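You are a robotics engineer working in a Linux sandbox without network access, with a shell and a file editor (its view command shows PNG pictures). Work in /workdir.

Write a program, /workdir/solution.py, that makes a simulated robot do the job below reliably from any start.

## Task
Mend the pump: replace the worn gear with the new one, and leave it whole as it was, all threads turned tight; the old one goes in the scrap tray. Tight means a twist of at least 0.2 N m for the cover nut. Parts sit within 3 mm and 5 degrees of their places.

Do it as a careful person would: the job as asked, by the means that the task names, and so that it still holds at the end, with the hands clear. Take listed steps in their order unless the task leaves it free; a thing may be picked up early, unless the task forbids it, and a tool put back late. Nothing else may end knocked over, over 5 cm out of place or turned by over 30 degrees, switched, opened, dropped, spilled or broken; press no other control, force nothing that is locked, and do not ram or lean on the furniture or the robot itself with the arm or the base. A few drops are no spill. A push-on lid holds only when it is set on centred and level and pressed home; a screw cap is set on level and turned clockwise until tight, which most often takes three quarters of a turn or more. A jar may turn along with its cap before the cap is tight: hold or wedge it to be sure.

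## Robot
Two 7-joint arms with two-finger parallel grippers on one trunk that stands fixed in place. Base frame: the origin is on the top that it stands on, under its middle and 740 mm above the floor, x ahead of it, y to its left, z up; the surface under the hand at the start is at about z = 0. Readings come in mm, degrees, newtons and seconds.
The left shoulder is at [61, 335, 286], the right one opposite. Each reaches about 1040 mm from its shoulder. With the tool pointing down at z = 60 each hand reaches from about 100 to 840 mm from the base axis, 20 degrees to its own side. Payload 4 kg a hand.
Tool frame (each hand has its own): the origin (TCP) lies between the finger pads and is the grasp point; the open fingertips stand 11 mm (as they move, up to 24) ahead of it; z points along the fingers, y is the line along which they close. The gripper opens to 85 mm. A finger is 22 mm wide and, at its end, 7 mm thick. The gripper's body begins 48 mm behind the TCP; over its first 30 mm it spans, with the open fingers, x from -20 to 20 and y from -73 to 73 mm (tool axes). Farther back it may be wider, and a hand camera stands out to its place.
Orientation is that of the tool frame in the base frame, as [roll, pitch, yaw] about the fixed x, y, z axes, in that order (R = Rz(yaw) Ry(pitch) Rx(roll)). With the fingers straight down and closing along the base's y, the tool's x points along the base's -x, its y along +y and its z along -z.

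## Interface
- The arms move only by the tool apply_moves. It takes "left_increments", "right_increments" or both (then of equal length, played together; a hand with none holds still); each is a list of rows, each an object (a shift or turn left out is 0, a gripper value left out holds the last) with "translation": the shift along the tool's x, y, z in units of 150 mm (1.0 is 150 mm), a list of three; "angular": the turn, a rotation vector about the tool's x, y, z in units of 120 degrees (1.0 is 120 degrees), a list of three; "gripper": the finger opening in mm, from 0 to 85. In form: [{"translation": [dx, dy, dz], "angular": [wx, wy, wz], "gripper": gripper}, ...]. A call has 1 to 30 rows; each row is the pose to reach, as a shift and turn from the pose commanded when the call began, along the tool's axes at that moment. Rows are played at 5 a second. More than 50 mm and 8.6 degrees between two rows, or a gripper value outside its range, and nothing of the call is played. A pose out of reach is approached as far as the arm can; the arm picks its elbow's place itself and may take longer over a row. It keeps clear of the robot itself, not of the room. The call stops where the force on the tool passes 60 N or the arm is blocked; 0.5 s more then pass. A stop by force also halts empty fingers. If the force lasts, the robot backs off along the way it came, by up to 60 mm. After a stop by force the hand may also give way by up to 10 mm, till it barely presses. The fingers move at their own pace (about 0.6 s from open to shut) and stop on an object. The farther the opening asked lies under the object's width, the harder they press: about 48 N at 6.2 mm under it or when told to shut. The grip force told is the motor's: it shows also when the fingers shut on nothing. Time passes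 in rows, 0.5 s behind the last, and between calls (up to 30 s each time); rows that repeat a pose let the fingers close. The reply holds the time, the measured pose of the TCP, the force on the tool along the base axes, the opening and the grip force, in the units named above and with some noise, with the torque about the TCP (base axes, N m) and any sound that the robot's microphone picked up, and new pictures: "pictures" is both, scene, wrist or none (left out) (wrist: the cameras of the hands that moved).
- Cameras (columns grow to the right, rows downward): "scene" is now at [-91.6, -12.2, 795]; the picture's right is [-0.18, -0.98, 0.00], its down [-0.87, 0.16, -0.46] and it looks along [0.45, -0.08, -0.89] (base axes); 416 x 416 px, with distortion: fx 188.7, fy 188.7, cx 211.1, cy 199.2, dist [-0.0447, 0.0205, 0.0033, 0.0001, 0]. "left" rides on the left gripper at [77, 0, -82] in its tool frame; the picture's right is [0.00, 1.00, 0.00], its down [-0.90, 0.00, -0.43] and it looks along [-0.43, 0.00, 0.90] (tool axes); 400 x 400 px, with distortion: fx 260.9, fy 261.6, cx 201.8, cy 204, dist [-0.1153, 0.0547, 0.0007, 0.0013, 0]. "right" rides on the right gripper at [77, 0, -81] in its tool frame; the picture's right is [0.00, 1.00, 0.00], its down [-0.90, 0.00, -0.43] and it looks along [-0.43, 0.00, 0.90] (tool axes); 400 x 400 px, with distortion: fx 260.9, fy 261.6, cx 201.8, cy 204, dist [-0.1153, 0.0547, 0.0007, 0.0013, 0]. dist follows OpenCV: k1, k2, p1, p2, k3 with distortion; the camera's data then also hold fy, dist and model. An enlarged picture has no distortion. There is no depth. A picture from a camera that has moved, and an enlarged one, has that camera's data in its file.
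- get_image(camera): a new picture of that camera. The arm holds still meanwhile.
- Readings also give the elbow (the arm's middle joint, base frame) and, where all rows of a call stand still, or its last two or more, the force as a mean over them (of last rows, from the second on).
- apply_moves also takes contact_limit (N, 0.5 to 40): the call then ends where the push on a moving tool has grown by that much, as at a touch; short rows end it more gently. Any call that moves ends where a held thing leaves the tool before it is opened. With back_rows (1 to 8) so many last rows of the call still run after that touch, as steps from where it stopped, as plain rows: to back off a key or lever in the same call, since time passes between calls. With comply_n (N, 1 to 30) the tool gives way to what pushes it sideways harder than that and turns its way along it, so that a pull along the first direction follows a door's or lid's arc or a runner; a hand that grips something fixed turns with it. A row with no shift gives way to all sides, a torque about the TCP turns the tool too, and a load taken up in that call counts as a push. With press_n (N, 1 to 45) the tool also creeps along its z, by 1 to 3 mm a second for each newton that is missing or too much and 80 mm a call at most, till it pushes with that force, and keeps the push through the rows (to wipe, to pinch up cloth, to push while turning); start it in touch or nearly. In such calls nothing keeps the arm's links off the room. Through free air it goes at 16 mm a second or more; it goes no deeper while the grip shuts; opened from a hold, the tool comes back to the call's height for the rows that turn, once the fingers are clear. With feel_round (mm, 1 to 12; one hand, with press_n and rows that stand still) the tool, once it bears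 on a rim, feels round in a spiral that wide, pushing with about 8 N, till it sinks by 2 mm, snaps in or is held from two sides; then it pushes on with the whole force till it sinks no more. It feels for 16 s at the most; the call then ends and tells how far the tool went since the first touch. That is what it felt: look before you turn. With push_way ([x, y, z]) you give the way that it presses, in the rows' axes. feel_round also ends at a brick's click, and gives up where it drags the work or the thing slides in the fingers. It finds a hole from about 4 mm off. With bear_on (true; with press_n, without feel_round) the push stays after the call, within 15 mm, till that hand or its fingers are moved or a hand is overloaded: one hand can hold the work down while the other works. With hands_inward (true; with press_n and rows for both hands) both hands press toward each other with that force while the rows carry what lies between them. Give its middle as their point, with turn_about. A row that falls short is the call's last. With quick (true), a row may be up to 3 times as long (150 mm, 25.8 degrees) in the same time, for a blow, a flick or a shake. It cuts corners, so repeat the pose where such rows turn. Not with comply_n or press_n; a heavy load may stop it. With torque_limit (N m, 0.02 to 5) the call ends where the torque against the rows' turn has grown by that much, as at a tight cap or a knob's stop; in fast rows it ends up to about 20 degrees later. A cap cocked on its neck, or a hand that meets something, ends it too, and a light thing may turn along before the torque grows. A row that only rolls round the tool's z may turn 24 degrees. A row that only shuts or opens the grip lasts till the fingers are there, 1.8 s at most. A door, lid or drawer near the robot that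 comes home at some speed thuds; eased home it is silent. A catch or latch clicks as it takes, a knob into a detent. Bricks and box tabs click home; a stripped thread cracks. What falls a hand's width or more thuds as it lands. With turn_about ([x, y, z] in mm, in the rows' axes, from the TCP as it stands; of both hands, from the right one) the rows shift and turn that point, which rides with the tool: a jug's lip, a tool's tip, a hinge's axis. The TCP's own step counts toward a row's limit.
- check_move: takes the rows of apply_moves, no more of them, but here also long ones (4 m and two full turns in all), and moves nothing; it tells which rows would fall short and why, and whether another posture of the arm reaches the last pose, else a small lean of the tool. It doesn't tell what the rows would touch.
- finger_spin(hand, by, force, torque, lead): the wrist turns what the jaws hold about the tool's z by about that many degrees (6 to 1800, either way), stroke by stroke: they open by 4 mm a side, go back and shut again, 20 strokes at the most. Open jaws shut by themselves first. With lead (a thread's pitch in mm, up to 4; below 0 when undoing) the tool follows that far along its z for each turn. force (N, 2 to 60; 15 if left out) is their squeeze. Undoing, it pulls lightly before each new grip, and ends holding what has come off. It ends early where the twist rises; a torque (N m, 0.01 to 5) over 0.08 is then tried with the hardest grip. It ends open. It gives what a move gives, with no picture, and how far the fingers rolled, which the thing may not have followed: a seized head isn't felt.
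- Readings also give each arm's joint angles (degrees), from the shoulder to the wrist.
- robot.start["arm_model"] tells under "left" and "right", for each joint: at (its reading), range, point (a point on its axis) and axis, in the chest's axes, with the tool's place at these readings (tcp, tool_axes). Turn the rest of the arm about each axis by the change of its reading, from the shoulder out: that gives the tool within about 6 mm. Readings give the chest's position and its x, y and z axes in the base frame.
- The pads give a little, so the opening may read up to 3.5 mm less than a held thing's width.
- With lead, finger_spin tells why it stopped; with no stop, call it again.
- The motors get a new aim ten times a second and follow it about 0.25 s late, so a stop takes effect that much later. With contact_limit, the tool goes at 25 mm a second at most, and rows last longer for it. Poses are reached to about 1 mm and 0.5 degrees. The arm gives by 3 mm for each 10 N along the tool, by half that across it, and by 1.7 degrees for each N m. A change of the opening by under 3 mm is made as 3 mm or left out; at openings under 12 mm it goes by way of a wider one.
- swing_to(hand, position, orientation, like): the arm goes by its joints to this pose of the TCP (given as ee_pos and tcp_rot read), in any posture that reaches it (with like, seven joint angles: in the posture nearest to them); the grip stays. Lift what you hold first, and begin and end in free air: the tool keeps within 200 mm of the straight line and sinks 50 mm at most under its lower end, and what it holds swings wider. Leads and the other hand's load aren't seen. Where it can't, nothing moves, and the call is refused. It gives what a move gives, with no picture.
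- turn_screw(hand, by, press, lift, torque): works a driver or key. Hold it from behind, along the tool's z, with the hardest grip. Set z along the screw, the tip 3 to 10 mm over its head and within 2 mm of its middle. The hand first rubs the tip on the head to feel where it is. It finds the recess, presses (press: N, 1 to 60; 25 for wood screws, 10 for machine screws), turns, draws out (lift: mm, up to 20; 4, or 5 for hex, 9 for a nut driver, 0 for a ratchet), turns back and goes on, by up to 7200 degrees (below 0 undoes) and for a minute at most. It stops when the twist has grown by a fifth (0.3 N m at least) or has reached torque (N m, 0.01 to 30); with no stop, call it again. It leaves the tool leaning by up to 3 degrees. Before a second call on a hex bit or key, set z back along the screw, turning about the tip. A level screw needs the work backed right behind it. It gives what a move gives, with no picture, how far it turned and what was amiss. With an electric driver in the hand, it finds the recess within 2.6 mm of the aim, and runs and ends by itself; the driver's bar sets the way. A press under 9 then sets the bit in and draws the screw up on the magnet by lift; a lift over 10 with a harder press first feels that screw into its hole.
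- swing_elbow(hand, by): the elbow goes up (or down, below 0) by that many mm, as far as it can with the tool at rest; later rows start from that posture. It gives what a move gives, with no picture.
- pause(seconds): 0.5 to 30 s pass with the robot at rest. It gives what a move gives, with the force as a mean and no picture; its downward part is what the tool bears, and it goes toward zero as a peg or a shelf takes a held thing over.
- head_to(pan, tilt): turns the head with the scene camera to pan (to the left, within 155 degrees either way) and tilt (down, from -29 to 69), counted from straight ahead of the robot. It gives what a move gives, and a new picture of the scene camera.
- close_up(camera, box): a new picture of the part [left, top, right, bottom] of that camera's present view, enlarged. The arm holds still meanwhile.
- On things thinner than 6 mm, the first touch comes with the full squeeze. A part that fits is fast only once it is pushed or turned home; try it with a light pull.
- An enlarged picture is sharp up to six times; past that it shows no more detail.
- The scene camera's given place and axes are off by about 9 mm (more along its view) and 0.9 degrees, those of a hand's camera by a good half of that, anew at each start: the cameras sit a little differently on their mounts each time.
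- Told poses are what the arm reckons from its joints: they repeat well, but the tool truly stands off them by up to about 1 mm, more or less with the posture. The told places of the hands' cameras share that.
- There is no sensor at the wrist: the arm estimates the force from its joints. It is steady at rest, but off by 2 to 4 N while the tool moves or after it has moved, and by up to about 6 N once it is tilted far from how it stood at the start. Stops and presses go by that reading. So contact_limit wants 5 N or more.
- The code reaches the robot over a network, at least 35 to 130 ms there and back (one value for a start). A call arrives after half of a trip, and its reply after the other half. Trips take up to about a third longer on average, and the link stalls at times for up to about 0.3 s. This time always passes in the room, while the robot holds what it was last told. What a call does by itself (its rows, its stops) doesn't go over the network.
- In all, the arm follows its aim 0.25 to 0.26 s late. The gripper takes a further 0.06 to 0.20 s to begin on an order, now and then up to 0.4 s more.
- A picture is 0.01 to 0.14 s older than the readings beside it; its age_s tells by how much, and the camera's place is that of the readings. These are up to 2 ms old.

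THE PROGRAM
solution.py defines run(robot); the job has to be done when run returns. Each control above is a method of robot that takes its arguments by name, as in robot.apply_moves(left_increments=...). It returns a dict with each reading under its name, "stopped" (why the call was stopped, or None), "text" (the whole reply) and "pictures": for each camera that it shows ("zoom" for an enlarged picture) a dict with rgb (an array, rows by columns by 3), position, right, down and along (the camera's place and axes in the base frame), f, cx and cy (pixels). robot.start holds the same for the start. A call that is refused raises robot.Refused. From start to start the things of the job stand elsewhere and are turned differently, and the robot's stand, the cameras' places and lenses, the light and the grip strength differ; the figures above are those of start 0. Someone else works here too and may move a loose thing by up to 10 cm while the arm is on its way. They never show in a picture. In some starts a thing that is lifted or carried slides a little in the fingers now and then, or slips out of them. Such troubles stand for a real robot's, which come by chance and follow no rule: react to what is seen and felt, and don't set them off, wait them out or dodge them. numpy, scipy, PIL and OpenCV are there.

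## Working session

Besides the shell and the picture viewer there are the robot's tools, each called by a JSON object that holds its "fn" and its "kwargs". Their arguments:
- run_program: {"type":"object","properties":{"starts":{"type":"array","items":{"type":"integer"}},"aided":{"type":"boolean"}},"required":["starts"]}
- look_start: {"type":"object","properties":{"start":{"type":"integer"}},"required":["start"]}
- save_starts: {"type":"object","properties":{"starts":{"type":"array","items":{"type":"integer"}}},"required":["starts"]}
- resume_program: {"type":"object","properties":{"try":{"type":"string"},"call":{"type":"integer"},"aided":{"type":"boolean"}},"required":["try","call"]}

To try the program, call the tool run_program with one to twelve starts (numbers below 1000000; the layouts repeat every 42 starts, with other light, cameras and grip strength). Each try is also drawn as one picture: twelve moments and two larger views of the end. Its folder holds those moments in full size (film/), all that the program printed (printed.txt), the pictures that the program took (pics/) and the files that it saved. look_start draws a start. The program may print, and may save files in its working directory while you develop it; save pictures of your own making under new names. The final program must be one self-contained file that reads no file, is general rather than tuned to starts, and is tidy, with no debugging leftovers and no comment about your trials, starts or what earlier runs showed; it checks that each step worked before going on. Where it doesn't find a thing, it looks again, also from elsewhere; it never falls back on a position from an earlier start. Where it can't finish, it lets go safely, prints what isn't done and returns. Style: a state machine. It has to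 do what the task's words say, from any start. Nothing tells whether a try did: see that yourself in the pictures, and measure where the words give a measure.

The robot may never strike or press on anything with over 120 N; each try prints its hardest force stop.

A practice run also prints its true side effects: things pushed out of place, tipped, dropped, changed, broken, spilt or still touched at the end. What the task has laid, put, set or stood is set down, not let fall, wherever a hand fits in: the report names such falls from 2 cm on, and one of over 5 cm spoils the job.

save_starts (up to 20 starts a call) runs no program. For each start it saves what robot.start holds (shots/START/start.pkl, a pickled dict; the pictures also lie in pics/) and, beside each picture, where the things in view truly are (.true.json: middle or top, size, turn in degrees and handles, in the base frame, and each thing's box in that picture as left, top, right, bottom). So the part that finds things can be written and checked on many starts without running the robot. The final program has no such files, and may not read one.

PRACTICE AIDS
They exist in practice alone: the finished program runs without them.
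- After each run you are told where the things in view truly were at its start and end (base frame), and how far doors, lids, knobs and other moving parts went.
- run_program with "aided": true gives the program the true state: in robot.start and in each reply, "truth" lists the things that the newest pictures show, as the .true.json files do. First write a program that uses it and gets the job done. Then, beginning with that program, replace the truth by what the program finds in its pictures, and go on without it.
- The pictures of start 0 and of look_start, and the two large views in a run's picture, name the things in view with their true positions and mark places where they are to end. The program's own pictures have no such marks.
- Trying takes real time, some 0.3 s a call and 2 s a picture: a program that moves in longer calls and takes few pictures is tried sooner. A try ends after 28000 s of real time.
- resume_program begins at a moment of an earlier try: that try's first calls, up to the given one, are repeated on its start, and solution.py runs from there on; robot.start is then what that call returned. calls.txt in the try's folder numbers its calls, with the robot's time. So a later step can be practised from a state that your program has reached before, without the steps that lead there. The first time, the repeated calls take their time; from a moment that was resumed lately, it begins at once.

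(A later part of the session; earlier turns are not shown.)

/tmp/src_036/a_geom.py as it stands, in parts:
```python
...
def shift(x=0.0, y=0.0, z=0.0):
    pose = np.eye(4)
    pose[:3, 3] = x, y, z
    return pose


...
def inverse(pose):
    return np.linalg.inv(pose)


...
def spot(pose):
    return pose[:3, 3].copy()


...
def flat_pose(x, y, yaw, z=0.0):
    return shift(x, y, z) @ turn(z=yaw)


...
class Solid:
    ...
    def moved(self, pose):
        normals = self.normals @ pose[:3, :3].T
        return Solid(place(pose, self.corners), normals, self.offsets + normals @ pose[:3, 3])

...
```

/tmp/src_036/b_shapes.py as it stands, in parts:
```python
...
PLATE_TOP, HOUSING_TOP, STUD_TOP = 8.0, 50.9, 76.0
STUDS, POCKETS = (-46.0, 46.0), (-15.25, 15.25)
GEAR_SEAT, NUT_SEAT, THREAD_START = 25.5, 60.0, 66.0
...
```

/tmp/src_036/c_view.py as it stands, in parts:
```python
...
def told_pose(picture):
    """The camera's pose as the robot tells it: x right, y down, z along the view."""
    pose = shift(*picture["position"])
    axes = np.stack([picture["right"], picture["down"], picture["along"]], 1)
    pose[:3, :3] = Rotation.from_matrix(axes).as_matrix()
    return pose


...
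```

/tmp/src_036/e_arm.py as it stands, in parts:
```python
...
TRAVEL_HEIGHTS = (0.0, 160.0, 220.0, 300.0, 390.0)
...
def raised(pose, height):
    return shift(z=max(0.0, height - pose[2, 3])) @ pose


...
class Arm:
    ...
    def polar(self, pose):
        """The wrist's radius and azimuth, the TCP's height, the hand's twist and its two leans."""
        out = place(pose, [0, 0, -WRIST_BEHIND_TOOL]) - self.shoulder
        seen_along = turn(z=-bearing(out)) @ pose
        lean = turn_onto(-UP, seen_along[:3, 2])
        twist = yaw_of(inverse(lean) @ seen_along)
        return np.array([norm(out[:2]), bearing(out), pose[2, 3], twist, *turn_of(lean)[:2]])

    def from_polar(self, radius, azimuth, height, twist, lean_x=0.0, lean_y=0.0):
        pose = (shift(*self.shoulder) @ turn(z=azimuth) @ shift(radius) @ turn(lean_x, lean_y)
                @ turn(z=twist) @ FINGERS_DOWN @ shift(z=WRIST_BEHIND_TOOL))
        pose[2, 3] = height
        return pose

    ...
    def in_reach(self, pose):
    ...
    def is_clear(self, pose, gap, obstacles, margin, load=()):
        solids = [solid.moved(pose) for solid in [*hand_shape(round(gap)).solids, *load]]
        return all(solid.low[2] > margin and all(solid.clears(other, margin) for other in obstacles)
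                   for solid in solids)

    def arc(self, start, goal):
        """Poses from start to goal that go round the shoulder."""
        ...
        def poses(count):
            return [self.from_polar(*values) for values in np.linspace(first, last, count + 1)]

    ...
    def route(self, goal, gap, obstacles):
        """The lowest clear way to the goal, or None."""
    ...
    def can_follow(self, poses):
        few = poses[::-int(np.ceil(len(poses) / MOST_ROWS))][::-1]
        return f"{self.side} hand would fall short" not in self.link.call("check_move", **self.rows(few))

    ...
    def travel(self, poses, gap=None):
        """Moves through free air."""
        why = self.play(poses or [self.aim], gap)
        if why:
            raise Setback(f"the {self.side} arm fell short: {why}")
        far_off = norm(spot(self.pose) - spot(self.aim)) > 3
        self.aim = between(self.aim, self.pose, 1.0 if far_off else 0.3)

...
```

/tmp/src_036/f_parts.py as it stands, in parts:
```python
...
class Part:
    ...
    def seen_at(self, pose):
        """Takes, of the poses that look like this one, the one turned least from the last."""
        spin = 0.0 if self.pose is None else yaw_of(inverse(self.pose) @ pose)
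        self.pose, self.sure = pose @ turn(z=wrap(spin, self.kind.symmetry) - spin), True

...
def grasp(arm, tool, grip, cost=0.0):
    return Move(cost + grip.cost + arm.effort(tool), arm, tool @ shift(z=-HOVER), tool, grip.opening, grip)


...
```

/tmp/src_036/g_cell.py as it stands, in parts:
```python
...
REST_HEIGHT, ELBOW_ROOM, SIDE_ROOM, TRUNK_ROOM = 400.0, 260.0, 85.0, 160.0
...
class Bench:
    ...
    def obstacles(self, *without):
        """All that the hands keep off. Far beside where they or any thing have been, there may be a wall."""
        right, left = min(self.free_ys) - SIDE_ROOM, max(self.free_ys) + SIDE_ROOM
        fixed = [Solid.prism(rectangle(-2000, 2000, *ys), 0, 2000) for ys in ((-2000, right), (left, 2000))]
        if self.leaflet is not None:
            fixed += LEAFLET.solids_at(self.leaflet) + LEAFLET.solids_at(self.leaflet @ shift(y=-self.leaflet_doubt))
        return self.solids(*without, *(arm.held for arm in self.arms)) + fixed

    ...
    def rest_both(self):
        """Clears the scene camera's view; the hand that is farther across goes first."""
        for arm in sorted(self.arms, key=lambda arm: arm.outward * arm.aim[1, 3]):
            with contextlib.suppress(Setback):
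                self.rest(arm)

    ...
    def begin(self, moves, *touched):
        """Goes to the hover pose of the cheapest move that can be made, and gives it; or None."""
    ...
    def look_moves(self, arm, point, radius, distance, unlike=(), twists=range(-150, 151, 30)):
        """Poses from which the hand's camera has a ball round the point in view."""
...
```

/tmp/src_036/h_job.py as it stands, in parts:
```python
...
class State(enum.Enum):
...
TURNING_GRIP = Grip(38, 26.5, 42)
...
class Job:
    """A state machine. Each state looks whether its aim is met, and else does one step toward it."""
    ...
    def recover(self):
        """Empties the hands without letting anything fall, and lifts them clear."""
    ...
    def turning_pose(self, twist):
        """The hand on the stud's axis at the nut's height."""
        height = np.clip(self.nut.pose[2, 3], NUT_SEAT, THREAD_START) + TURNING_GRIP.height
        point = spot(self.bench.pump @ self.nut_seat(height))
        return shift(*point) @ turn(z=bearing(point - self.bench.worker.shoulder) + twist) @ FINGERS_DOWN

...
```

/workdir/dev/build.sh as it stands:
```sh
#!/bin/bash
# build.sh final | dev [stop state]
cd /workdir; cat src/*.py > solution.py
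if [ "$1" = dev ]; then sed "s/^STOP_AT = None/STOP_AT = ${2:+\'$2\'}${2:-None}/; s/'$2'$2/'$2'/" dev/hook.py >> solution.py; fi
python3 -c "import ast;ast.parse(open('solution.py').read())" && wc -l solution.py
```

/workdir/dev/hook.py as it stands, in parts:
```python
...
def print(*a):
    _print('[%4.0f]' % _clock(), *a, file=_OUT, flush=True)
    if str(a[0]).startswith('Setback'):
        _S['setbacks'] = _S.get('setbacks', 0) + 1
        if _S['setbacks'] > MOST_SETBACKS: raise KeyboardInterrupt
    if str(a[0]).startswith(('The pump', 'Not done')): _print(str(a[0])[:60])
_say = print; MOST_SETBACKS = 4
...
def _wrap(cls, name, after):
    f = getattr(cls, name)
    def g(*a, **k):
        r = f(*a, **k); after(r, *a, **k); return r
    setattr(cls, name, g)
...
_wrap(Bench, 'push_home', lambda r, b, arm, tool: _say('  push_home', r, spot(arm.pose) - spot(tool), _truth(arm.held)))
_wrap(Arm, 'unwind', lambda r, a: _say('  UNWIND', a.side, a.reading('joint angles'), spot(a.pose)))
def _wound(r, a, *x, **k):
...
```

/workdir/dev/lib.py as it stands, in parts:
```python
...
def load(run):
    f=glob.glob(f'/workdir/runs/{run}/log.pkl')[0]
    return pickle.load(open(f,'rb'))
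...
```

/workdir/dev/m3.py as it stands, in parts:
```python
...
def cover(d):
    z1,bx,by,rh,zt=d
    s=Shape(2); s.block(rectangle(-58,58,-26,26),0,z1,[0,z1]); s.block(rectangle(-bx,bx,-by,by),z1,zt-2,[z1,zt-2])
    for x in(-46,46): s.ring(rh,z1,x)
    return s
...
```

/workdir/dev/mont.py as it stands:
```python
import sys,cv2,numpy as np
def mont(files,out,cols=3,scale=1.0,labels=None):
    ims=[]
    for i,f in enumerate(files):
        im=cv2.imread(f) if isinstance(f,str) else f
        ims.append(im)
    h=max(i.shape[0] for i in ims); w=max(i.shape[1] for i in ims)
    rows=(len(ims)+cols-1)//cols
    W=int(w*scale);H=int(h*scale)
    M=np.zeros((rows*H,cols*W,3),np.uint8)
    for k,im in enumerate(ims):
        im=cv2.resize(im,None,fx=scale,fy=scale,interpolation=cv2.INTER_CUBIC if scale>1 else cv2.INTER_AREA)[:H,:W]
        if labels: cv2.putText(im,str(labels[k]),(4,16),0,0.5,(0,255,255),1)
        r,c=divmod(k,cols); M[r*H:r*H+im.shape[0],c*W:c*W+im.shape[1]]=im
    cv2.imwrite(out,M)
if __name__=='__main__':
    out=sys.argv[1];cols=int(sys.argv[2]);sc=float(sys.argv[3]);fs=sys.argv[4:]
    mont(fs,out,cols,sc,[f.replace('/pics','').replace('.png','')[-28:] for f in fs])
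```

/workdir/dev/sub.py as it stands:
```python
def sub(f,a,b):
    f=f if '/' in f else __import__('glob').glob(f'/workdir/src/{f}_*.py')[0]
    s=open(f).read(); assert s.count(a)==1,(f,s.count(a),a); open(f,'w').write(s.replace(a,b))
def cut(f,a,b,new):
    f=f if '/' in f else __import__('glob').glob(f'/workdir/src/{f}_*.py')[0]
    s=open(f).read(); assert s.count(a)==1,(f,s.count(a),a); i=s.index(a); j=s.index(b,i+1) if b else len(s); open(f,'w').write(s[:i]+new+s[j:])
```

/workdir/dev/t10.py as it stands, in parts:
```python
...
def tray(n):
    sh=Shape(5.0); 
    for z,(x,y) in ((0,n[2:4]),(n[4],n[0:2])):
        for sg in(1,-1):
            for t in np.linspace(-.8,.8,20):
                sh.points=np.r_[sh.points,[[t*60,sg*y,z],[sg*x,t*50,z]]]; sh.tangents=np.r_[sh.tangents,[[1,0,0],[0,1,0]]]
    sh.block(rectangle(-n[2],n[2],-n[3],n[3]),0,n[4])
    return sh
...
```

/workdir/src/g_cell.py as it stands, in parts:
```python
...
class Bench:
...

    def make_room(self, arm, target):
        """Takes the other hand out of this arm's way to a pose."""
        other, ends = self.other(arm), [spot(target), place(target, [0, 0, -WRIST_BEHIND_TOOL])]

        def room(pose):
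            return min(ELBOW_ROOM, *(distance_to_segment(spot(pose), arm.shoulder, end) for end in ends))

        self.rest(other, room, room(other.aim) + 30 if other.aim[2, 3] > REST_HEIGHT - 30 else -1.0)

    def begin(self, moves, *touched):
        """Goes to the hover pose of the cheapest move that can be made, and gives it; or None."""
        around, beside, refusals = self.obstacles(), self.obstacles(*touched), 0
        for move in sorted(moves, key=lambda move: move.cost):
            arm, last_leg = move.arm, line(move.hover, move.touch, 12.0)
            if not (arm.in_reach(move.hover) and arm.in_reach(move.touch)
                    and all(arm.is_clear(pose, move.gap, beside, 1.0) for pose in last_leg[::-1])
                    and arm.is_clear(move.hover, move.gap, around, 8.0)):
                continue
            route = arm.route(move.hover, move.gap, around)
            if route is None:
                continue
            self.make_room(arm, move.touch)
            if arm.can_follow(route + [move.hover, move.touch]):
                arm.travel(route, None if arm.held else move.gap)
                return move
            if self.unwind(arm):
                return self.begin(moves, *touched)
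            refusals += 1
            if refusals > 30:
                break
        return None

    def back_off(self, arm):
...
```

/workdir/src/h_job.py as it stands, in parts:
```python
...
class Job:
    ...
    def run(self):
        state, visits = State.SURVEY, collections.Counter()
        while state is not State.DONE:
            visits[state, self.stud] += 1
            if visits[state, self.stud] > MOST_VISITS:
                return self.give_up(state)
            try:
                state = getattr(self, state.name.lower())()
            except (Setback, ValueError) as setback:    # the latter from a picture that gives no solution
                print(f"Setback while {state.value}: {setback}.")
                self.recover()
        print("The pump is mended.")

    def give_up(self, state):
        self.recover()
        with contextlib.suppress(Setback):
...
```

```bash
cd /workdir && cat > dev/t40.py <<'EOF'
exec(open('/workdir/dev/lib.py').read())
class R: pass
def state(s,pic,pump,leaf,gear,tray):
    r=R(); r.start=pickle.load(open(f'/workdir/shots/{s}/start.pkl','rb')); j=Job(r); b=j.bench; arm=b.worker=b.arms[0]
    d=json.load(open(f'/workdir/runs/036_start{s}/pics/{pic}.json'))
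    arm.aim=told_pose(d)@inverse(b.cameras[arm].mount)
    b.pump=flat_pose(*pump); b.leaflet=flat_pose(*leaf); b.cover.seen_at(b.pump@shift(z=HOUSING_TOP))
    for n,x in zip(b.nuts,STUDS): n.seen_at(b.pump@shift(x,0,NUT_SEAT))
    b.new_gear.seen_at(flat_pose(*gear)); b.tray.pose=flat_pose(*tray)
    arm.twist=lambda: arm.polar(arm.aim)[3]
    return j,b,arm
CASES=[(546010,'041_left',(213,-110,-90),(587,7,-88),(82,230,0),(203,-450,0)),(42029,'051_left',(213,-210,-90),(581,-236,-78),(34,209,0),(203,-550,0)),(630029,'046_left',(213,-210,-90),(581,-236,-78),(34,209,0),(203,-550,0))]
if __name__=='__main__':
  for c in CASES:
    j,b,arm=state(*c); print(c[0],'tcp',spot(arm.aim),'polar',arm.polar(arm.aim),'free_ys',np.array(b.free_ys))
    arm.aim=raised(arm.aim,170); obs=b.obstacles(); names={id(p):f'post{k}' for k,p in enumerate(b.posts)}
    for half in (150,70):
        mv=grasp(arm,j.turning_pose(-half),TURNING_GRIP); print(' half',half,'reach',arm.in_reach(mv.hover),arm.in_reach(mv.touch),arm.polar(mv.hover),'route',arm.route(mv.hover,42,obs) is not None)
        for h in TRAVEL_HEIGHTS[1:]:
            st,en=raised(arm.aim,h),raised(mv.hover,h); ps=arm.arc(st,en); bad=[]
            for k,p in enumerate(ps):
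                for o in obs:
                    if not arm.is_clear(p,85,[o],8.0): bad.append((k,names.get(id(o),str(o.low.round()))))
            print('   h',h,len(ps),bad[:3],bad[-1:] )
EOF
python dev/t40.py
```

```text
546010 tcp [ 54.22 138.6  143.1 ] polar [ 191.45  -92.31  143.1  -135.42    0.34    0.01] free_ys [ 329.9  -78.6 -330.1 -624.7]
 half 150 reach True True [ 422.53  -68.79  178.   -150.      0.      0.  ] route False
   h 160.0 8 [(1, 'post2'), (2, 'post2'), (3, 'post2')] [(4, 'post2')]
   h 220.0 8 [(1, 'post2'), (2, 'post2'), (3, 'post2')] [(4, 'post2')]
   h 300.0 8 [(1, 'post2'), (2, 'post2'), (3, 'post2')] [(4, 'post2')]
   h 390.0 8 [(2, 'post2')] [(2, 'post2')]
 half 70 reach True True [422.53 -68.79 178.   -70.     0.     0.  ] route False
   h 160.0 12 [(1, 'post2'), (2, 'post2'), (3, 'post2')] [(7, 'post2')]
   h 220.0 12 [(1, 'post2'), (2, 'post2'), (3, 'post2')] [(7, 'post2')]
   h 300.0 12 [(1, 'post2'), (2, 'post2'), (3, 'post2')] [(7, 'post2')]
   h 390.0 12 [(2, 'post2')] [(2, 'post2')]
42029 tcp [ 11.83 114.84 141.24] polar [ 220.93 -102.41  141.24 -120.63   -0.16    0.12] free_ys [ 329.8  -86.7 -330.2 -597.7]
 half 150 reach True True [ 516.96  -72.78  178.   -150.      0.      0.  ] route False
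   h 160.0 11 [(0, 'post2'), (1, 'post2'), (2, 'post2')] [(6, 'post2')]
   h 220.0 11 [(0, 'post2'), (1, 'post2'), (2, 'post2')] [(6, 'post2')]
   h 300.0 11 [(0, 'post2'), (1, 'post2'), (2, 'post2')] [(6, 'post2')]
   h 390.0 11 [(0, 'post2'), (1, 'post2'), (2, 'post2')] [(3, 'post2')]
 half 70 reach True True [516.96 -72.78 178.   -70.     0.     0.  ] route False
   h 160.0 11 [(0, 'post2'), (1, 'post2'), (2, 'post2')] [(6, 'post2')]
   h 220.0 11 [(0, 'post2'), (1, 'post2'), (2, 'post2')] [(6, 'post2')]
   h 300.0 11 [(0, 'post2'), (1, 'post2'), (2, 'post2')] [(6, 'post2')]
   h 390.0 11 [(0, 'post2'), (1, 'post2'), (2, 'post2')] [(3, 'post2')]
630029 tcp [ 14.24 115.04 142.19] polar [ 219.25 -102.18  142.19 -120.73    0.1    -0.12] free_ys [ 330.1  -65.6 -329.9 -510.7]
 half 150 reach True True [ 517.22  -72.81  178.   -150.      0.      0.  ] route False
   h 160.0 11 [(0, 'post2'), (1, 'post2'), (2, 'post2')] [(6, 'post2')]
   h 220.0 11 [(0, 'post2'), (1, 'post2'), (2, 'post2')] [(6, 'post2')]
   h 300.0 11 [(0, 'post2'), (1, 'post2'), (2, 'post2')] [(6, 'post2')]
   h 390.0 11 [(0, 'post2'), (1, 'post2'), (2, 'post2')] [(3, 'post2')]
 half 70 reach True True [517.22 -72.81 178.   -70.     0.     0.  ] route False
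   h 160.0 11 [(0, 'post2'), (1, 'post2'), (2, 'post2')] [(6, 'post2')]
   h 220.0 11 [(0, 'post2'), (1, 'post2'), (2, 'post2')] [(6, 'post2')]
   h 300.0 11 [(0, 'post2'), (1, 'post2'), (2, 'post2')] [(6, 'post2')]
   h 390.0 11 [(0, 'post2'), (1, 'post2'), (2, 'post2')] [(3, 'post2')]
```

```bash
cd /workdir && python - <<'EOF'
exec(open('dev/sub.py').read())
sub('g','''    def make_room(self, arm, target):''','''    def come_out(self, arm):
        """Brings a hand before its shoulder, from where most ways are open; tells whether it moved."""
        radius, azimuth, _, twist, _, _ = arm.polar(arm.aim)
        if radius < 320 and abs(azimuth) < 10:
            return False
        obstacles, twists = self.obstacles(), sorted(range(-150, 151, 50), key=lambda other: abs(other - twist))
        for height, radius, twist in itertools.product((220, REST_HEIGHT), (300, 220, 160), twists):
            goal = arm.from_polar(radius, 0, height, twist)
            route = arm.in_reach(goal) and arm.route(goal, arm.gap, obstacles)
            if route and arm.can_follow(route):
                arm.travel(route)
                return True
        return False

    def make_room(self, arm, target):''')
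sub('g','''        around, beside, refusals = self.obstacles(), self.obstacles(*touched), 0
''','''        around, beside, refusals, hemmed_in = self.obstacles(), self.obstacles(*touched), 0, None
''')
sub('g','''            if route is None:
                continue
            self.make_room''','''            if route is None:
                hemmed_in = hemmed_in or arm
                continue
            self.make_room''')
sub('g','''            if refusals > 30:
                break
        return None
''','''            if refusals > 30:
                break
        return self.begin(moves, *touched) if hemmed_in and self.come_out(hemmed_in) else None
''')
sub('h','''        state, visits = State.SURVEY, collections.Counter()
''','''        state, visits, last_setback = State.SURVEY, collections.Counter(), None
''')
sub('h','''                self.recover()
        print("The pump is mended.")''','''                self.recover()
                if str(setback) == last_setback:
                    self.bench.rest_both()
                last_setback = str(setback)
        print("The pump is mended.")''')
EOF
cat > dev/t41.py <<'EOF'
__name__='x'
exec(open('/workdir/dev/t40.py').read())
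import time
def fake(b):
    for a in b.arms:
        a.twist=(lambda a: lambda: a.polar(a.aim)[3])(a); a.can_follow=lambda poses: True
        a.travel=(lambda a: lambda poses,gap=None: setattr(a,'aim',poses[-1]) if poses else None)(a)
for c in CASES:
    j,b,arm=state(*c); fake(b); a0=arm.aim; t=time.time()
    mv=b.begin([grasp(arm,j.turning_pose(-150),TURNING_GRIP)],j.nut); print(c[0],'begin',mv is not None,'%.1f s'%(time.time()-t))
    # every admissible look pose at the gear: can the hand get from there to the nut?
    obs=b.obstacles(); n=direct=ok=0; bad=[]
    for pt in (b.new_gear.middle,np.array([60,-200,15.]),np.array([120,60,15.]),np.array([150,420,15.])):
      for a in b.arms[:1]:
        for m in b.look_moves(a,pt,51,226):
            if a.in_reach(m.hover) and a.is_clear(m.hover,85,obs,8.0):
                n+=1; a.aim=m.hover; g=grasp(a,j.turning_pose(-150),TURNING_GRIP)
                if a.route(g.hover,42,obs): direct+=1
                elif b.begin([g],j.nut): ok+=1
                else: bad.append(a.polar(m.hover).round())
    print('  poses',n,'direct',direct,'by coming out',ok,'stuck',len(bad)); [print('     ',x) for x in bad[:6]]
EOF
time python dev/t41.py
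```

```text
546010 begin True 0.1 s
  poses 148 direct 143 by coming out 5 stuck 0
42029 begin True 0.4 s
  poses 141 direct 123 by coming out 18 stuck 0
630029 begin True 0.4 s
  poses 140 direct 122 by coming out 18 stuck 0
real	0m18.818s
user	0m18.804s
sys	0m0.053s
```

```bash
cd /workdir && python - <<'EOF'
exec(open('dev/sub.py').read())
sub('g','''    def begin(self, moves, *touched):''','''    def begin(self, moves, *touched, first_try=True):''')
sub('g','''                return self.begin(moves, *touched)
            refusals''','''                return self.begin(moves, *touched, first_try=first_try)
            refusals''')
sub('g','''        return self.begin(moves, *touched) if hemmed_in and self.come_out(hemmed_in) else None
''','''        if first_try and hemmed_in and self.come_out(hemmed_in):
            return self.begin(moves, *touched, first_try=False)
        return None
''')
sub('g','''        radius, azimuth, _, twist, _, _ = arm.polar(arm.aim)
        if radius < 320 and abs(azimuth) < 10:
            return False
        obstacles, twists = self.obstacles(), sorted(range(-150, 151, 50), key=lambda other: abs(other - twist))
''','''        obstacles, twists = self.obstacles(), sorted(range(-150, 151, 50), key=lambda twist: abs(twist - arm.twist()))
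''')
s=open('dev/hook.py').read()
s=s.replace("_wrap(Arm, 'unwind'","_wrap(Bench, 'come_out', lambda r, b, a: _say('  COME_OUT', a.side, r, a.polar(a.aim), _tb.extract_stack()[-4].name))\n_wrap(Arm, 'unwind'")
open('dev/hook.py','w').write(s)
EOF
python dev/t41.py; dev/build.sh dev; awk 'length>120{print FILENAME": "FNR": "length}' src/*.py; cat dev/fs.sh
```

```text
546010 begin True 0.1 s
  poses 148 direct 143 by coming out 5 stuck 0
42029 begin True 0.3 s
  poses 141 direct 123 by coming out 18 stuck 0
630029 begin True 0.3 s
  poses 140 direct 122 by coming out 18 stuck 0
2310 solution.py
for d in runs/$1_*; do f=$d/log.txt; echo "== $(basename $d) low: $(grep -E ' (check|hold|measure) ' $f | grep -E '\] 0\.[0-6]' | sed -E 's/^\[ *([0-9]+)\] +([a-z]+) ([a-z ]+) .*\[([0-9, ]+)\] (0\.[0-9]+).*/\1s \2 \3 [\4] \5/' | tr '\n' ';')"; grep -h "Setback\|UNWIND\|feel_round\|stops so far" $f | cut -c1-200; done
```

{"fn": "run_program", "kwargs": {"starts": [42029,630029,546010,168029,210029,294029,378010,420010,504022,588030,756029,840010]}}

```text
start 42029: the program ran to its end; ended at 806 s after 467 calls; force stops 0; side effects: none; picture: runs/038_start42029/film.png
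truly, at the start (base frame, mm): new gear middle [34.0, 209.0, 22.0], turned 43.0 degrees; pump cover middle [213.0, -210.0, 62.0], turned -90.0 degrees; cover nut middle [213.0, -164.0, 73.0], turned -90.0 degrees; cover nut middle [213.0, -256.0, 73.0], turned -90.0 degrees; leaflet middle [581.0, -236.0, 133.0], turned -78.0 degrees; scrap tray middle [203.0, -550.0, 15.0], turned -90.0 degrees
truly, at the end (base frame, mm): pump cover middle [213.0, -210.0, 62.0], turned -90.0 degrees; cover nut middle [213.0, -164.0, 73.0], turned 67.0 degrees; cover nut middle [213.0, -256.0, 73.0], turned 32.0 degrees; worn gear middle [201.0, -549.0, 23.0], turned -100.0 degrees; scrap tray top [203.0, -552.0, 4.0], turned -90.0 degrees; leaflet middle [581.0, -236.0, 133.0], turned -78.0 degrees; gear holder middle [178.0, 120.0, 9.0], turned -90.0 degrees
The pump is mended.
('inspect', 0) setbacks 2

start 630029: the program ran to its end; ended at 817 s after 473 calls; force stops 0; side effects: none; picture: runs/038_start630029/film.png
truly, at the start (base frame, mm): new gear middle [34.0, 209.0, 22.0], turned 43.0 degrees; pump cover middle [213.0, -210.0, 62.0], turned -90.0 degrees; cover nut middle [213.0, -164.0, 73.0], turned -90.0 degrees; cover nut middle [213.0, -256.0, 73.0], turned -90.0 degrees; scrap tray top [203.0, -550.0, 4.0], turned -90.0 degrees; leaflet middle [581.0, -236.0, 133.0], turned -78.0 degrees; scrap tray middle [203.0, -550.0, 15.0], turned -90.0 degrees
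truly, at the end (base frame, mm): pump cover middle [213.0, -210.0, 62.0], turned -90.0 degrees; cover nut middle [213.0, -164.0, 73.0], turned 66.0 degrees; cover nut middle [213.0, -256.0, 73.0], turned -11.0 degrees; worn gear middle [202.0, -547.0, 26.0], turned -117.0 degrees; leaflet middle [581.0, -236.0, 133.0], turned -78.0 degrees; gear holder middle [178.0, 120.0, 9.0], turned -90.0 degrees; long roller middle [-27.0, -470.0, 23.0], turned -98.0 degrees
The pump is mended.
('inspect', 0) setbacks 0

start 546010: the program ran to its end; ended at 701 s after 414 calls; force stops 0; side effects: none; picture: runs/038_start546010/film.png
truly, at the start (base frame, mm): new gear middle [82.0, 230.0, 22.0], turned -52.0 degrees; pump cover middle [213.0, -110.0, 62.0], turned -90.0 degrees; cover nut middle [213.0, -64.0, 73.0], turned -90.0 degrees; cover nut middle [213.0, -156.0, 73.0], turned -90.0 degrees; leaflet middle [587.0, 7.0, 133.0], turned -88.0 degrees; scrap tray middle [203.0, -450.0, 15.0], turned -90.0 degrees
truly, at the end (base frame, mm): pump cover middle [213.0, -111.0, 62.0], turned -90.0 degrees; cover nut middle [213.0, -64.0, 73.0], turned 52.0 degrees; cover nut middle [213.0, -156.0, 73.0], turned 35.0 degrees; worn gear middle [208.0, -443.0, 23.0], turned -88.0 degrees; scrap tray top [203.0, -452.0, 4.0], turned -90.0 degrees; gear holder middle [178.0, 220.0, 9.0], turned -90.0 degrees
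The pump is mended.
('inspect', 0) setbacks 0

start 168029: the program ran to its end; ended at 577 s after 376 calls; force stops 0; side effects: none; picture: runs/038_start168029/film.png
truly, at the start (base frame, mm): new gear middle [34.0, 209.0, 22.0], turned 43.0 degrees; pump cover middle [213.0, -210.0, 62.0], turned -90.0 degrees; cover nut middle [213.0, -164.0, 73.0], turned -90.0 degrees; cover nut middle [213.0, -256.0, 73.0], turned -90.0 degrees; leaflet middle [581.0, -236.0, 133.0], turned -78.0 degrees; scrap tray middle [203.0, -550.0, 15.0], turned -90.0 degrees
truly, at the end (base frame, mm): drive gear middle [213.0, -194.0, 47.0], turned -90.0 degrees; new gear middle [213.0, -226.0, 47.0], turned 72.0 degrees; pump cover middle [286.0, -12.0, 11.0], turned -71.0 degrees; cover nut middle [318.0, -135.0, 14.0], turned 104.0 degrees; cover nut middle [348.0, -195.0, 14.0], turned 102.0 degrees; worn gear middle [205.0, -545.0, 23.0], turned -65.0 degrees; scrap tray top [203.0, -551.0, 4.0], turned -90.0 degrees; gear holder middle [178.0, 120.0, 9.0], turned -90.0 degrees; leaflet middle [581.0, -236.0, 133.0], turned -78.0 degrees
('fit_cover', 0) setbacks 5

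start 210029: the program ran to its end; ended at 723 s after 418 calls; force stops 0; side effects: none; picture: runs/038_start210029/film.png
truly, at the start (base frame, mm): new gear middle [34.0, 209.0, 22.0], turned 43.0 degrees; pump cover middle [213.0, -210.0, 62.0], turned -90.0 degrees; cover nut middle [213.0, -164.0, 73.0], turned -90.0 degrees; cover nut middle [213.0, -256.0, 73.0], turned -90.0 degrees; scrap tray top [203.0, -550.0, 4.0], turned -90.0 degrees; scrap tray middle [203.0, -550.0, 15.0], turned -90.0 degrees; leaflet middle [581.0, -236.0, 133.0], turned -78.0 degrees
truly, at the end (base frame, mm): pump cover middle [213.0, -210.0, 62.0], turned -90.0 degrees; cover nut middle [213.0, -164.0, 73.0], turned 50.0 degrees; cover nut middle [213.0, -256.0, 73.0], turned 33.0 degrees; worn gear middle [201.0, -548.0, 23.0], turned -101.0 degrees; scrap tray top [203.0, -551.0, 4.0], turned -90.0 degrees; leaflet middle [581.0, -236.0, 133.0], turned -78.0 degrees; gear holder middle [178.0, 120.0, 9.0], turned -90.0 degrees
The pump is mended.
('inspect', 0) setbacks 1

start 294029: the program ran to its end; ended at 736 s after 418 calls; force stops 0; side effects: none; picture: runs/038_start294029/film.png
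truly, at the start (base frame, mm): new gear middle [34.0, 209.0, 22.0], turned 43.0 degrees; pump cover middle [213.0, -210.0, 62.0], turned -90.0 degrees; cover nut middle [213.0, -164.0, 73.0], turned -90.0 degrees; cover nut middle [213.0, -256.0, 73.0], turned -90.0 degrees; scrap tray top [203.0, -550.0, 4.0], turned -90.0 degrees; scrap tray middle [203.0, -550.0, 15.0], turned -90.0 degrees; leaflet middle [581.0, -236.0, 133.0], turned -78.0 degrees
truly, at the end (base frame, mm): pump cover middle [213.0, -211.0, 62.0], turned -90.0 degrees; cover nut middle [213.0, -164.0, 73.0], turned 51.0 degrees; cover nut middle [213.0, -256.0, 73.0], turned 35.0 degrees; worn gear middle [201.0, -550.0, 23.0], turned -99.0 degrees; scrap tray top [203.0, -552.0, 4.0], turned -90.0 degrees; leaflet middle [581.0, -236.0, 133.0], turned -78.0 degrees; gear holder middle [178.0, 120.0, 9.0], turned -90.0 degrees; long roller middle [-27.0, -470.0, 23.0], turned -98.0 degrees
The pump is mended.
('inspect', 0) setbacks 1

start 378010: the program ran to its end; ended at 748 s after 465 calls; force stops 0; side effects: none; picture: runs/038_start378010/film.png
truly, at the start (base frame, mm): new gear middle [82.0, 230.0, 22.0], turned -52.0 degrees; pump cover middle [213.0, -110.0, 62.0], turned -90.0 degrees; cover nut middle [213.0, -64.0, 73.0], turned -90.0 degrees; cover nut middle [213.0, -156.0, 73.0], turned -90.0 degrees; leaflet middle [587.0, 7.0, 133.0], turned -88.0 degrees; scrap tray middle [203.0, -450.0, 15.0], turned -90.0 degrees
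truly, at the end (base frame, mm): pump cover middle [214.0, -111.0, 62.0], turned -90.0 degrees; cover nut middle [213.0, -64.0, 73.0], turned -57.0 degrees; cover nut middle [213.0, -156.0, 73.0], turned 37.0 degrees; worn gear middle [210.0, -448.0, 23.0], turned -79.0 degrees; scrap tray top [203.0, -451.0, 4.0], turned -90.0 degrees; gear holder middle [178.0, 220.0, 9.0], turned -90.0 degrees
The pump is mended.
('inspect', 0) setbacks 1

start 420010: the program ran to its end; ended at 772 s after 461 calls; force stops 0; side effects: none; picture: runs/038_start420010/film.png
truly, at the start (base frame, mm): new gear middle [82.0, 230.0, 22.0], turned -52.0 degrees; pump cover middle [213.0, -110.0, 62.0], turned -90.0 degrees; cover nut middle [213.0, -64.0, 73.0], turned -90.0 degrees; cover nut middle [213.0, -156.0, 73.0], turned -90.0 degrees; leaflet middle [587.0, 7.0, 133.0], turned -88.0 degrees; scrap tray middle [203.0, -450.0, 15.0], turned -90.0 degrees
truly, at the end (base frame, mm): pump cover middle [213.0, -111.0, 62.0], turned -90.0 degrees; cover nut middle [213.0, -64.0, 73.0], turned 53.0 degrees; cover nut middle [213.0, -156.0, 73.0], turned 36.0 degrees; worn gear middle [209.0, -447.0, 23.0], turned -80.0 degrees; scrap tray top [203.0, -451.0, 4.0], turned -90.0 degrees; gear holder middle [178.0, 220.0, 9.0], turned -90.0 degrees; long roller middle [-27.0, -370.0, 23.0], turned -98.0 degrees
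The pump is mended.
('inspect', 0) setbacks 1

start 504022: the program ran to its end; ended at 728 s after 450 calls; force stops 0; side effects: none; picture: runs/038_start504022/film.png
truly, at the start (base frame, mm): new gear middle [61.0, 223.0, 22.0], turned -68.0 degrees; pump cover middle [213.0, -110.0, 62.0], turned -90.0 degrees; cover nut middle [213.0, -64.0, 73.0], turned -90.0 degrees; cover nut middle [213.0, -156.0, 73.0], turned -90.0 degrees; leaflet middle [495.0, -213.0, 133.0], turned -91.0 degrees; scrap tray middle [203.0, -450.0, 15.0], turned -90.0 degrees
truly, at the end (base frame, mm): pump cover middle [213.0, -111.0, 62.0], turned -90.0 degrees; cover nut middle [213.0, -64.0, 73.0], turned 56.0 degrees; cover nut middle [213.0, -156.0, 73.0], turned 34.0 degrees; worn gear middle [201.0, -447.0, 23.0], turned -101.0 degrees; scrap tray top [203.0, -451.0, 4.0], turned -90.0 degrees; leaflet middle [495.0, -213.0, 133.0], turned -91.0 degrees; gear holder middle [178.0, 220.0, 9.0], turned -90.0 degrees
The pump is mended.
('inspect', 0) setbacks 1

start 588030: the program ran to its end; ended at 706 s after 440 calls; force stops 0; side effects: none; picture: runs/038_start588030/film.png
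truly, at the start (base frame, mm): new gear middle [118.0, 126.0, 22.0], turned 108.0 degrees; pump cover middle [213.0, -110.0, 62.0], turned -90.0 degrees; cover nut middle [213.0, -64.0, 73.0], turned -90.0 degrees; cover nut middle [213.0, -156.0, 73.0], turned -90.0 degrees; leaflet middle [559.0, -203.0, 133.0], turned -90.0 degrees; scrap tray middle [203.0, -450.0, 15.0], turned -90.0 degrees
truly, at the end (base frame, mm): pump cover middle [213.0, -111.0, 62.0], turned -90.0 degrees; cover nut middle [213.0, -64.0, 73.0], turned 55.0 degrees; cover nut middle [213.0, -156.0, 73.0], turned 31.0 degrees; worn gear middle [209.0, -445.0, 23.0], turned -81.0 degrees; scrap tray top [203.0, -451.0, 4.0], turned -90.0 degrees; leaflet middle [559.0, -203.0, 133.0], turned -90.0 degrees; gear holder middle [178.0, 220.0, 9.0], turned -90.0 degrees
The pump is mended.
('inspect', 0) setbacks 1

start 756029: the program ran to its end; ended at 792 s after 476 calls; force stops 0; side effects: none; picture: runs/038_start756029/film.png
truly, at the start (base frame, mm): new gear middle [34.0, 209.0, 22.0], turned 43.0 degrees; pump cover middle [213.0, -210.0, 62.0], turned -90.0 degrees; cover nut middle [213.0, -164.0, 73.0], turned -90.0 degrees; cover nut middle [213.0, -256.0, 73.0], turned -90.0 degrees; leaflet middle [581.0, -236.0, 133.0], turned -78.0 degrees; scrap tray middle [203.0, -550.0, 15.0], turned -90.0 degrees
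truly, at the end (base frame, mm): pump cover middle [214.0, -211.0, 62.0], turned -90.0 degrees; cover nut middle [213.0, -164.0, 73.0], turned -106.0 degrees; cover nut middle [213.0, -256.0, 73.0], turned 35.0 degrees; worn gear middle [198.0, -548.0, 23.0], turned 23.0 degrees; scrap tray top [203.0, -551.0, 4.0], turned -90.0 degrees; leaflet middle [581.0, -236.0, 133.0], turned -78.0 degrees; gear holder middle [178.0, 120.0, 9.0], turned -90.0 degrees; long roller middle [-27.0, -470.0, 23.0], turned -98.0 degrees
The pump is mended.
('inspect', 0) setbacks 2

start 840010: the program ran to its end; ended at 728 s after 423 calls; force stops 0; side effects: none; picture: runs/038_start840010/film.png
truly, at the start (base frame, mm): new gear middle [82.0, 230.0, 22.0], turned -52.0 degrees; pump cover middle [213.0, -110.0, 62.0], turned -90.0 degrees; cover nut middle [213.0, -64.0, 73.0], turned -90.0 degrees; cover nut middle [213.0, -156.0, 73.0], turned -90.0 degrees; leaflet middle [587.0, 7.0, 133.0], turned -88.0 degrees; scrap tray middle [203.0, -450.0, 15.0], turned -90.0 degrees
truly, at the end (base frame, mm): pump cover middle [213.0, -111.0, 62.0], turned -90.0 degrees; cover nut middle [213.0, -64.0, 73.0], turned 50.0 degrees; cover nut middle [213.0, -156.0, 73.0], turned -58.0 degrees; worn gear middle [210.0, -443.0, 23.0], turned -84.0 degrees; scrap tray top [203.0, -451.0, 4.0], turned -90.0 degrees; gear holder middle [178.0, 220.0, 9.0], turned -90.0 degrees; leaflet middle [587.0, 7.0, 133.0], turned -88.0 degrees
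The pump is mended.
('inspect', 0) setbacks 0
```

```bash
cd /workdir; for d in runs/038_*; do echo "== $(basename $d)"; grep -h "Setback\|COME_OUT\|UNWIND\|Traceback" $d/log.txt | cut -c1-190; done; echo; grep -n "" runs/038_start168029/log.txt | tail -32 | cut -c1-230
```

```text
== 038_start168029
[ 451] Setback while putting the cover on: the cover left the fingers.
[ 490] Setback while putting the cover on: the fingers shut at 0 mm, not at 28 mm.
[ 551] Setback while putting the cover on: there is no free place for the cover.
[ 561] Setback while putting the cover on: there is no free place for the cover.
[ 576] Setback while putting the cover on: there is no free place for the cover.
== 038_start210029
[  68]   COME_OUT left True [300.    0.1 220.  -50.   -0.    0. ] come_to_nut
[ 361] Setback while putting the worn gear into the scrap tray: the left arm fell short: out of reach.
== 038_start294029
[  71]   COME_OUT left True [300.1   0.  219.9   0.    0.    0. ] come_to_nut
[ 367] Setback while putting the worn gear into the scrap tray: the left arm fell short: out of reach.
== 038_start378010
[ 425] Setback while putting the cover nuts on: the fingers shut at 0 mm, not at 26 mm.
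== 038_start420010
[ 402] Setback while putting the worn gear into the scrap tray: the left arm fell short: out of reach.
== 038_start42029
[  72]   COME_OUT left True [ 220.1   -0.   219.9 -100.     0.     0.1] come_to_nut
[ 328] Setback while taking the cover off: the cover left the fingers.
[ 382] Setback while putting the worn gear into the scrap tray: the left arm fell short: out of reach.
== 038_start504022
[ 387] Setback while putting the new gear in: the fingers shut at 0 mm, not at 12 mm.
== 038_start546010
[  65]   COME_OUT left True [ 300.2   -0.1  219.9 -150.     0.     0. ] come_to_nut
== 038_start588030
[ 372] Setback while putting the new gear in: the fingers shut at 0 mm, not at 12 mm.
== 038_start630029
[  72]   COME_OUT left True [300.3   0.  219.6   0.    0.    0.1] come_to_nut
== 038_start756029
[  68]   COME_OUT left True [ 220.     0.1  219.7 -100.1   -0.     0.1] come_to_nut
[ 385] Setback while putting the worn gear into the scrap tray: the left arm fell short: out of reach.
[ 414] Setback while putting the new gear in: the new gear left the fingers.
== 038_start840010

38:[ 387]   lowered lean 32 short 7.4
39:[ 389]   check scrap tray [54] 1.00 [ 203.1 -550.1    0. ] y-89.8 t0.0 
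40:[ 389] FIT_NEW_GEAR 0 call 230
41:[ 392]   check drive gear [57] 0.96 [ 213.7 -193.4   25.5] y-89.7 t0.0 
42:[ 392]   take new gear None 10
43:[ 396]   spot new gear [303.3 -59. ] view 58
44:[ 404]   check new gear [60] 0.86 [ 33.2 208.4   0. ] y7.7 t0.0 
45:[ 410]   take new gear ('left', 'lean 28 gap 34.5') 707
46:[ 423]   lowered lean 28 short 5.1
47:[ 423]   check new gear [62] 0.84 [301.9 -59.7   0. ] y-9.6 t0.0 
48:[ 426]   check drive gear [65] 0.98 [ 213.1 -194.9   25.5] y-89.7 t0.0 
49:[ 428]   check new gear [67] 0.89 [302.3 -59.2   0. ] y-9.7 t0.0 
50:[ 434]   take new gear ('left', 'lean 0 gap 12.0') 10
51:[ 436]   hold new gear [69] 0.89 [ 1.3 -0.4 50. ] tilt 0.4 
52:[ 440]   push_home True [ 0.1 -0.4  0.1] 
53:[ 442]   check new gear [71] 0.87 [ 213.5 -225.1   25.5] y36.3 t0.0 
54:[ 442] FIT_COVER 0 call 281
55:[ 445]   check cover [73] 0.84 [211.9 -29.2   0. ] y-89.6 t0.0 
56:[ 451]     apply_moves [] ['stopped in row 2 (left hand): the held thing left the tool; the commanded pose is now the measured one']
57:[ 451] Setback while putting the cover on: the cover left the fingers.
58:[ 480]   measure cover [217.5 -45.4  13.4] True [78, 80] 0.80 [214.1 -29.2   0. ] y-86.3 t0.0 
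59:[ 484]   check cover [82] 0.83 [215.1 -28.4   0. ] y-86.2 t0.0 
60:[ 490] Setback while putting the cover on: the fingers shut at 0 mm, not at 28 mm.
61:[ 520]   measure cover [290.8 -25.5  13.4] False [87, 89] 0.44 [215.1 -28.4   0. ] y-86.2 t0.0 
62:[ 533]   measure cover [270.8 414.5   8.6] True [91, 93] 0.61 [320.3 413.1  27.3] y0.2 t118.4 
63:[ 533]   take cover None 0
64:[ 551] Setback while putting the cover on: there is no free place for the cover.
65:[ 553]   take cover None 0
66:[ 561] Setback while putting the cover on: there is no free place for the cover.
67:[ 569]   take cover None 0
68:[ 576] Setback while putting the cover on: there is no free place for the cover.
69:[ 576] cpu 74 s, 102 pictures
```

```bash
cd /workdir && cat dev/v.py; python dev/v.py /tmp/a.png 1 4 "" 038_start168029:83,84,85,86,87,88,89,90,91,92,93,95 2>&1 | tail -3
```

```text
# v.py run idx,idx.. [scale] [cols] [draw]
exec(open('/workdir/dev/lib.py').read())
imgs=[];labs=[]
sc=float(sys.argv[2]); cols=int(sys.argv[3]); dr=sys.argv[4]
for spec in sys.argv[5:]:
    run,ids=spec.split(':'); L=load(run)
    for i in eval('['+ids+']'):
        v=logview(L,i); img=cv2.resize(v.rgb[...,::-1],None,fx=sc,fy=sc,interpolation=cv2.INTER_CUBIC)
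        if 'p' in dr and v.e['pump'] is not None: draw(v,PUMP,v.e['pump'],sc,img,(255,0,0))
        if 'k' in dr:
            for k,(p,s) in zip(KINDS,v.e['parts']):
                if p is not None: draw(v,k.shape,p,sc,img,(0,0,255))
        if 'f' in dr:
            fs=[f for f in L['fits'] if i in f[1] and f[4][0] is not None]
            if fs: draw(v,KINDS[fs[-1][0]].shape,fs[-1][4][0],sc,img)
        imgs.append(img); labs.append(f"{run[4:]} {i} t{v.e['clock']:.0f}")
tile(imgs,cols,sys.argv[1],labs)
```

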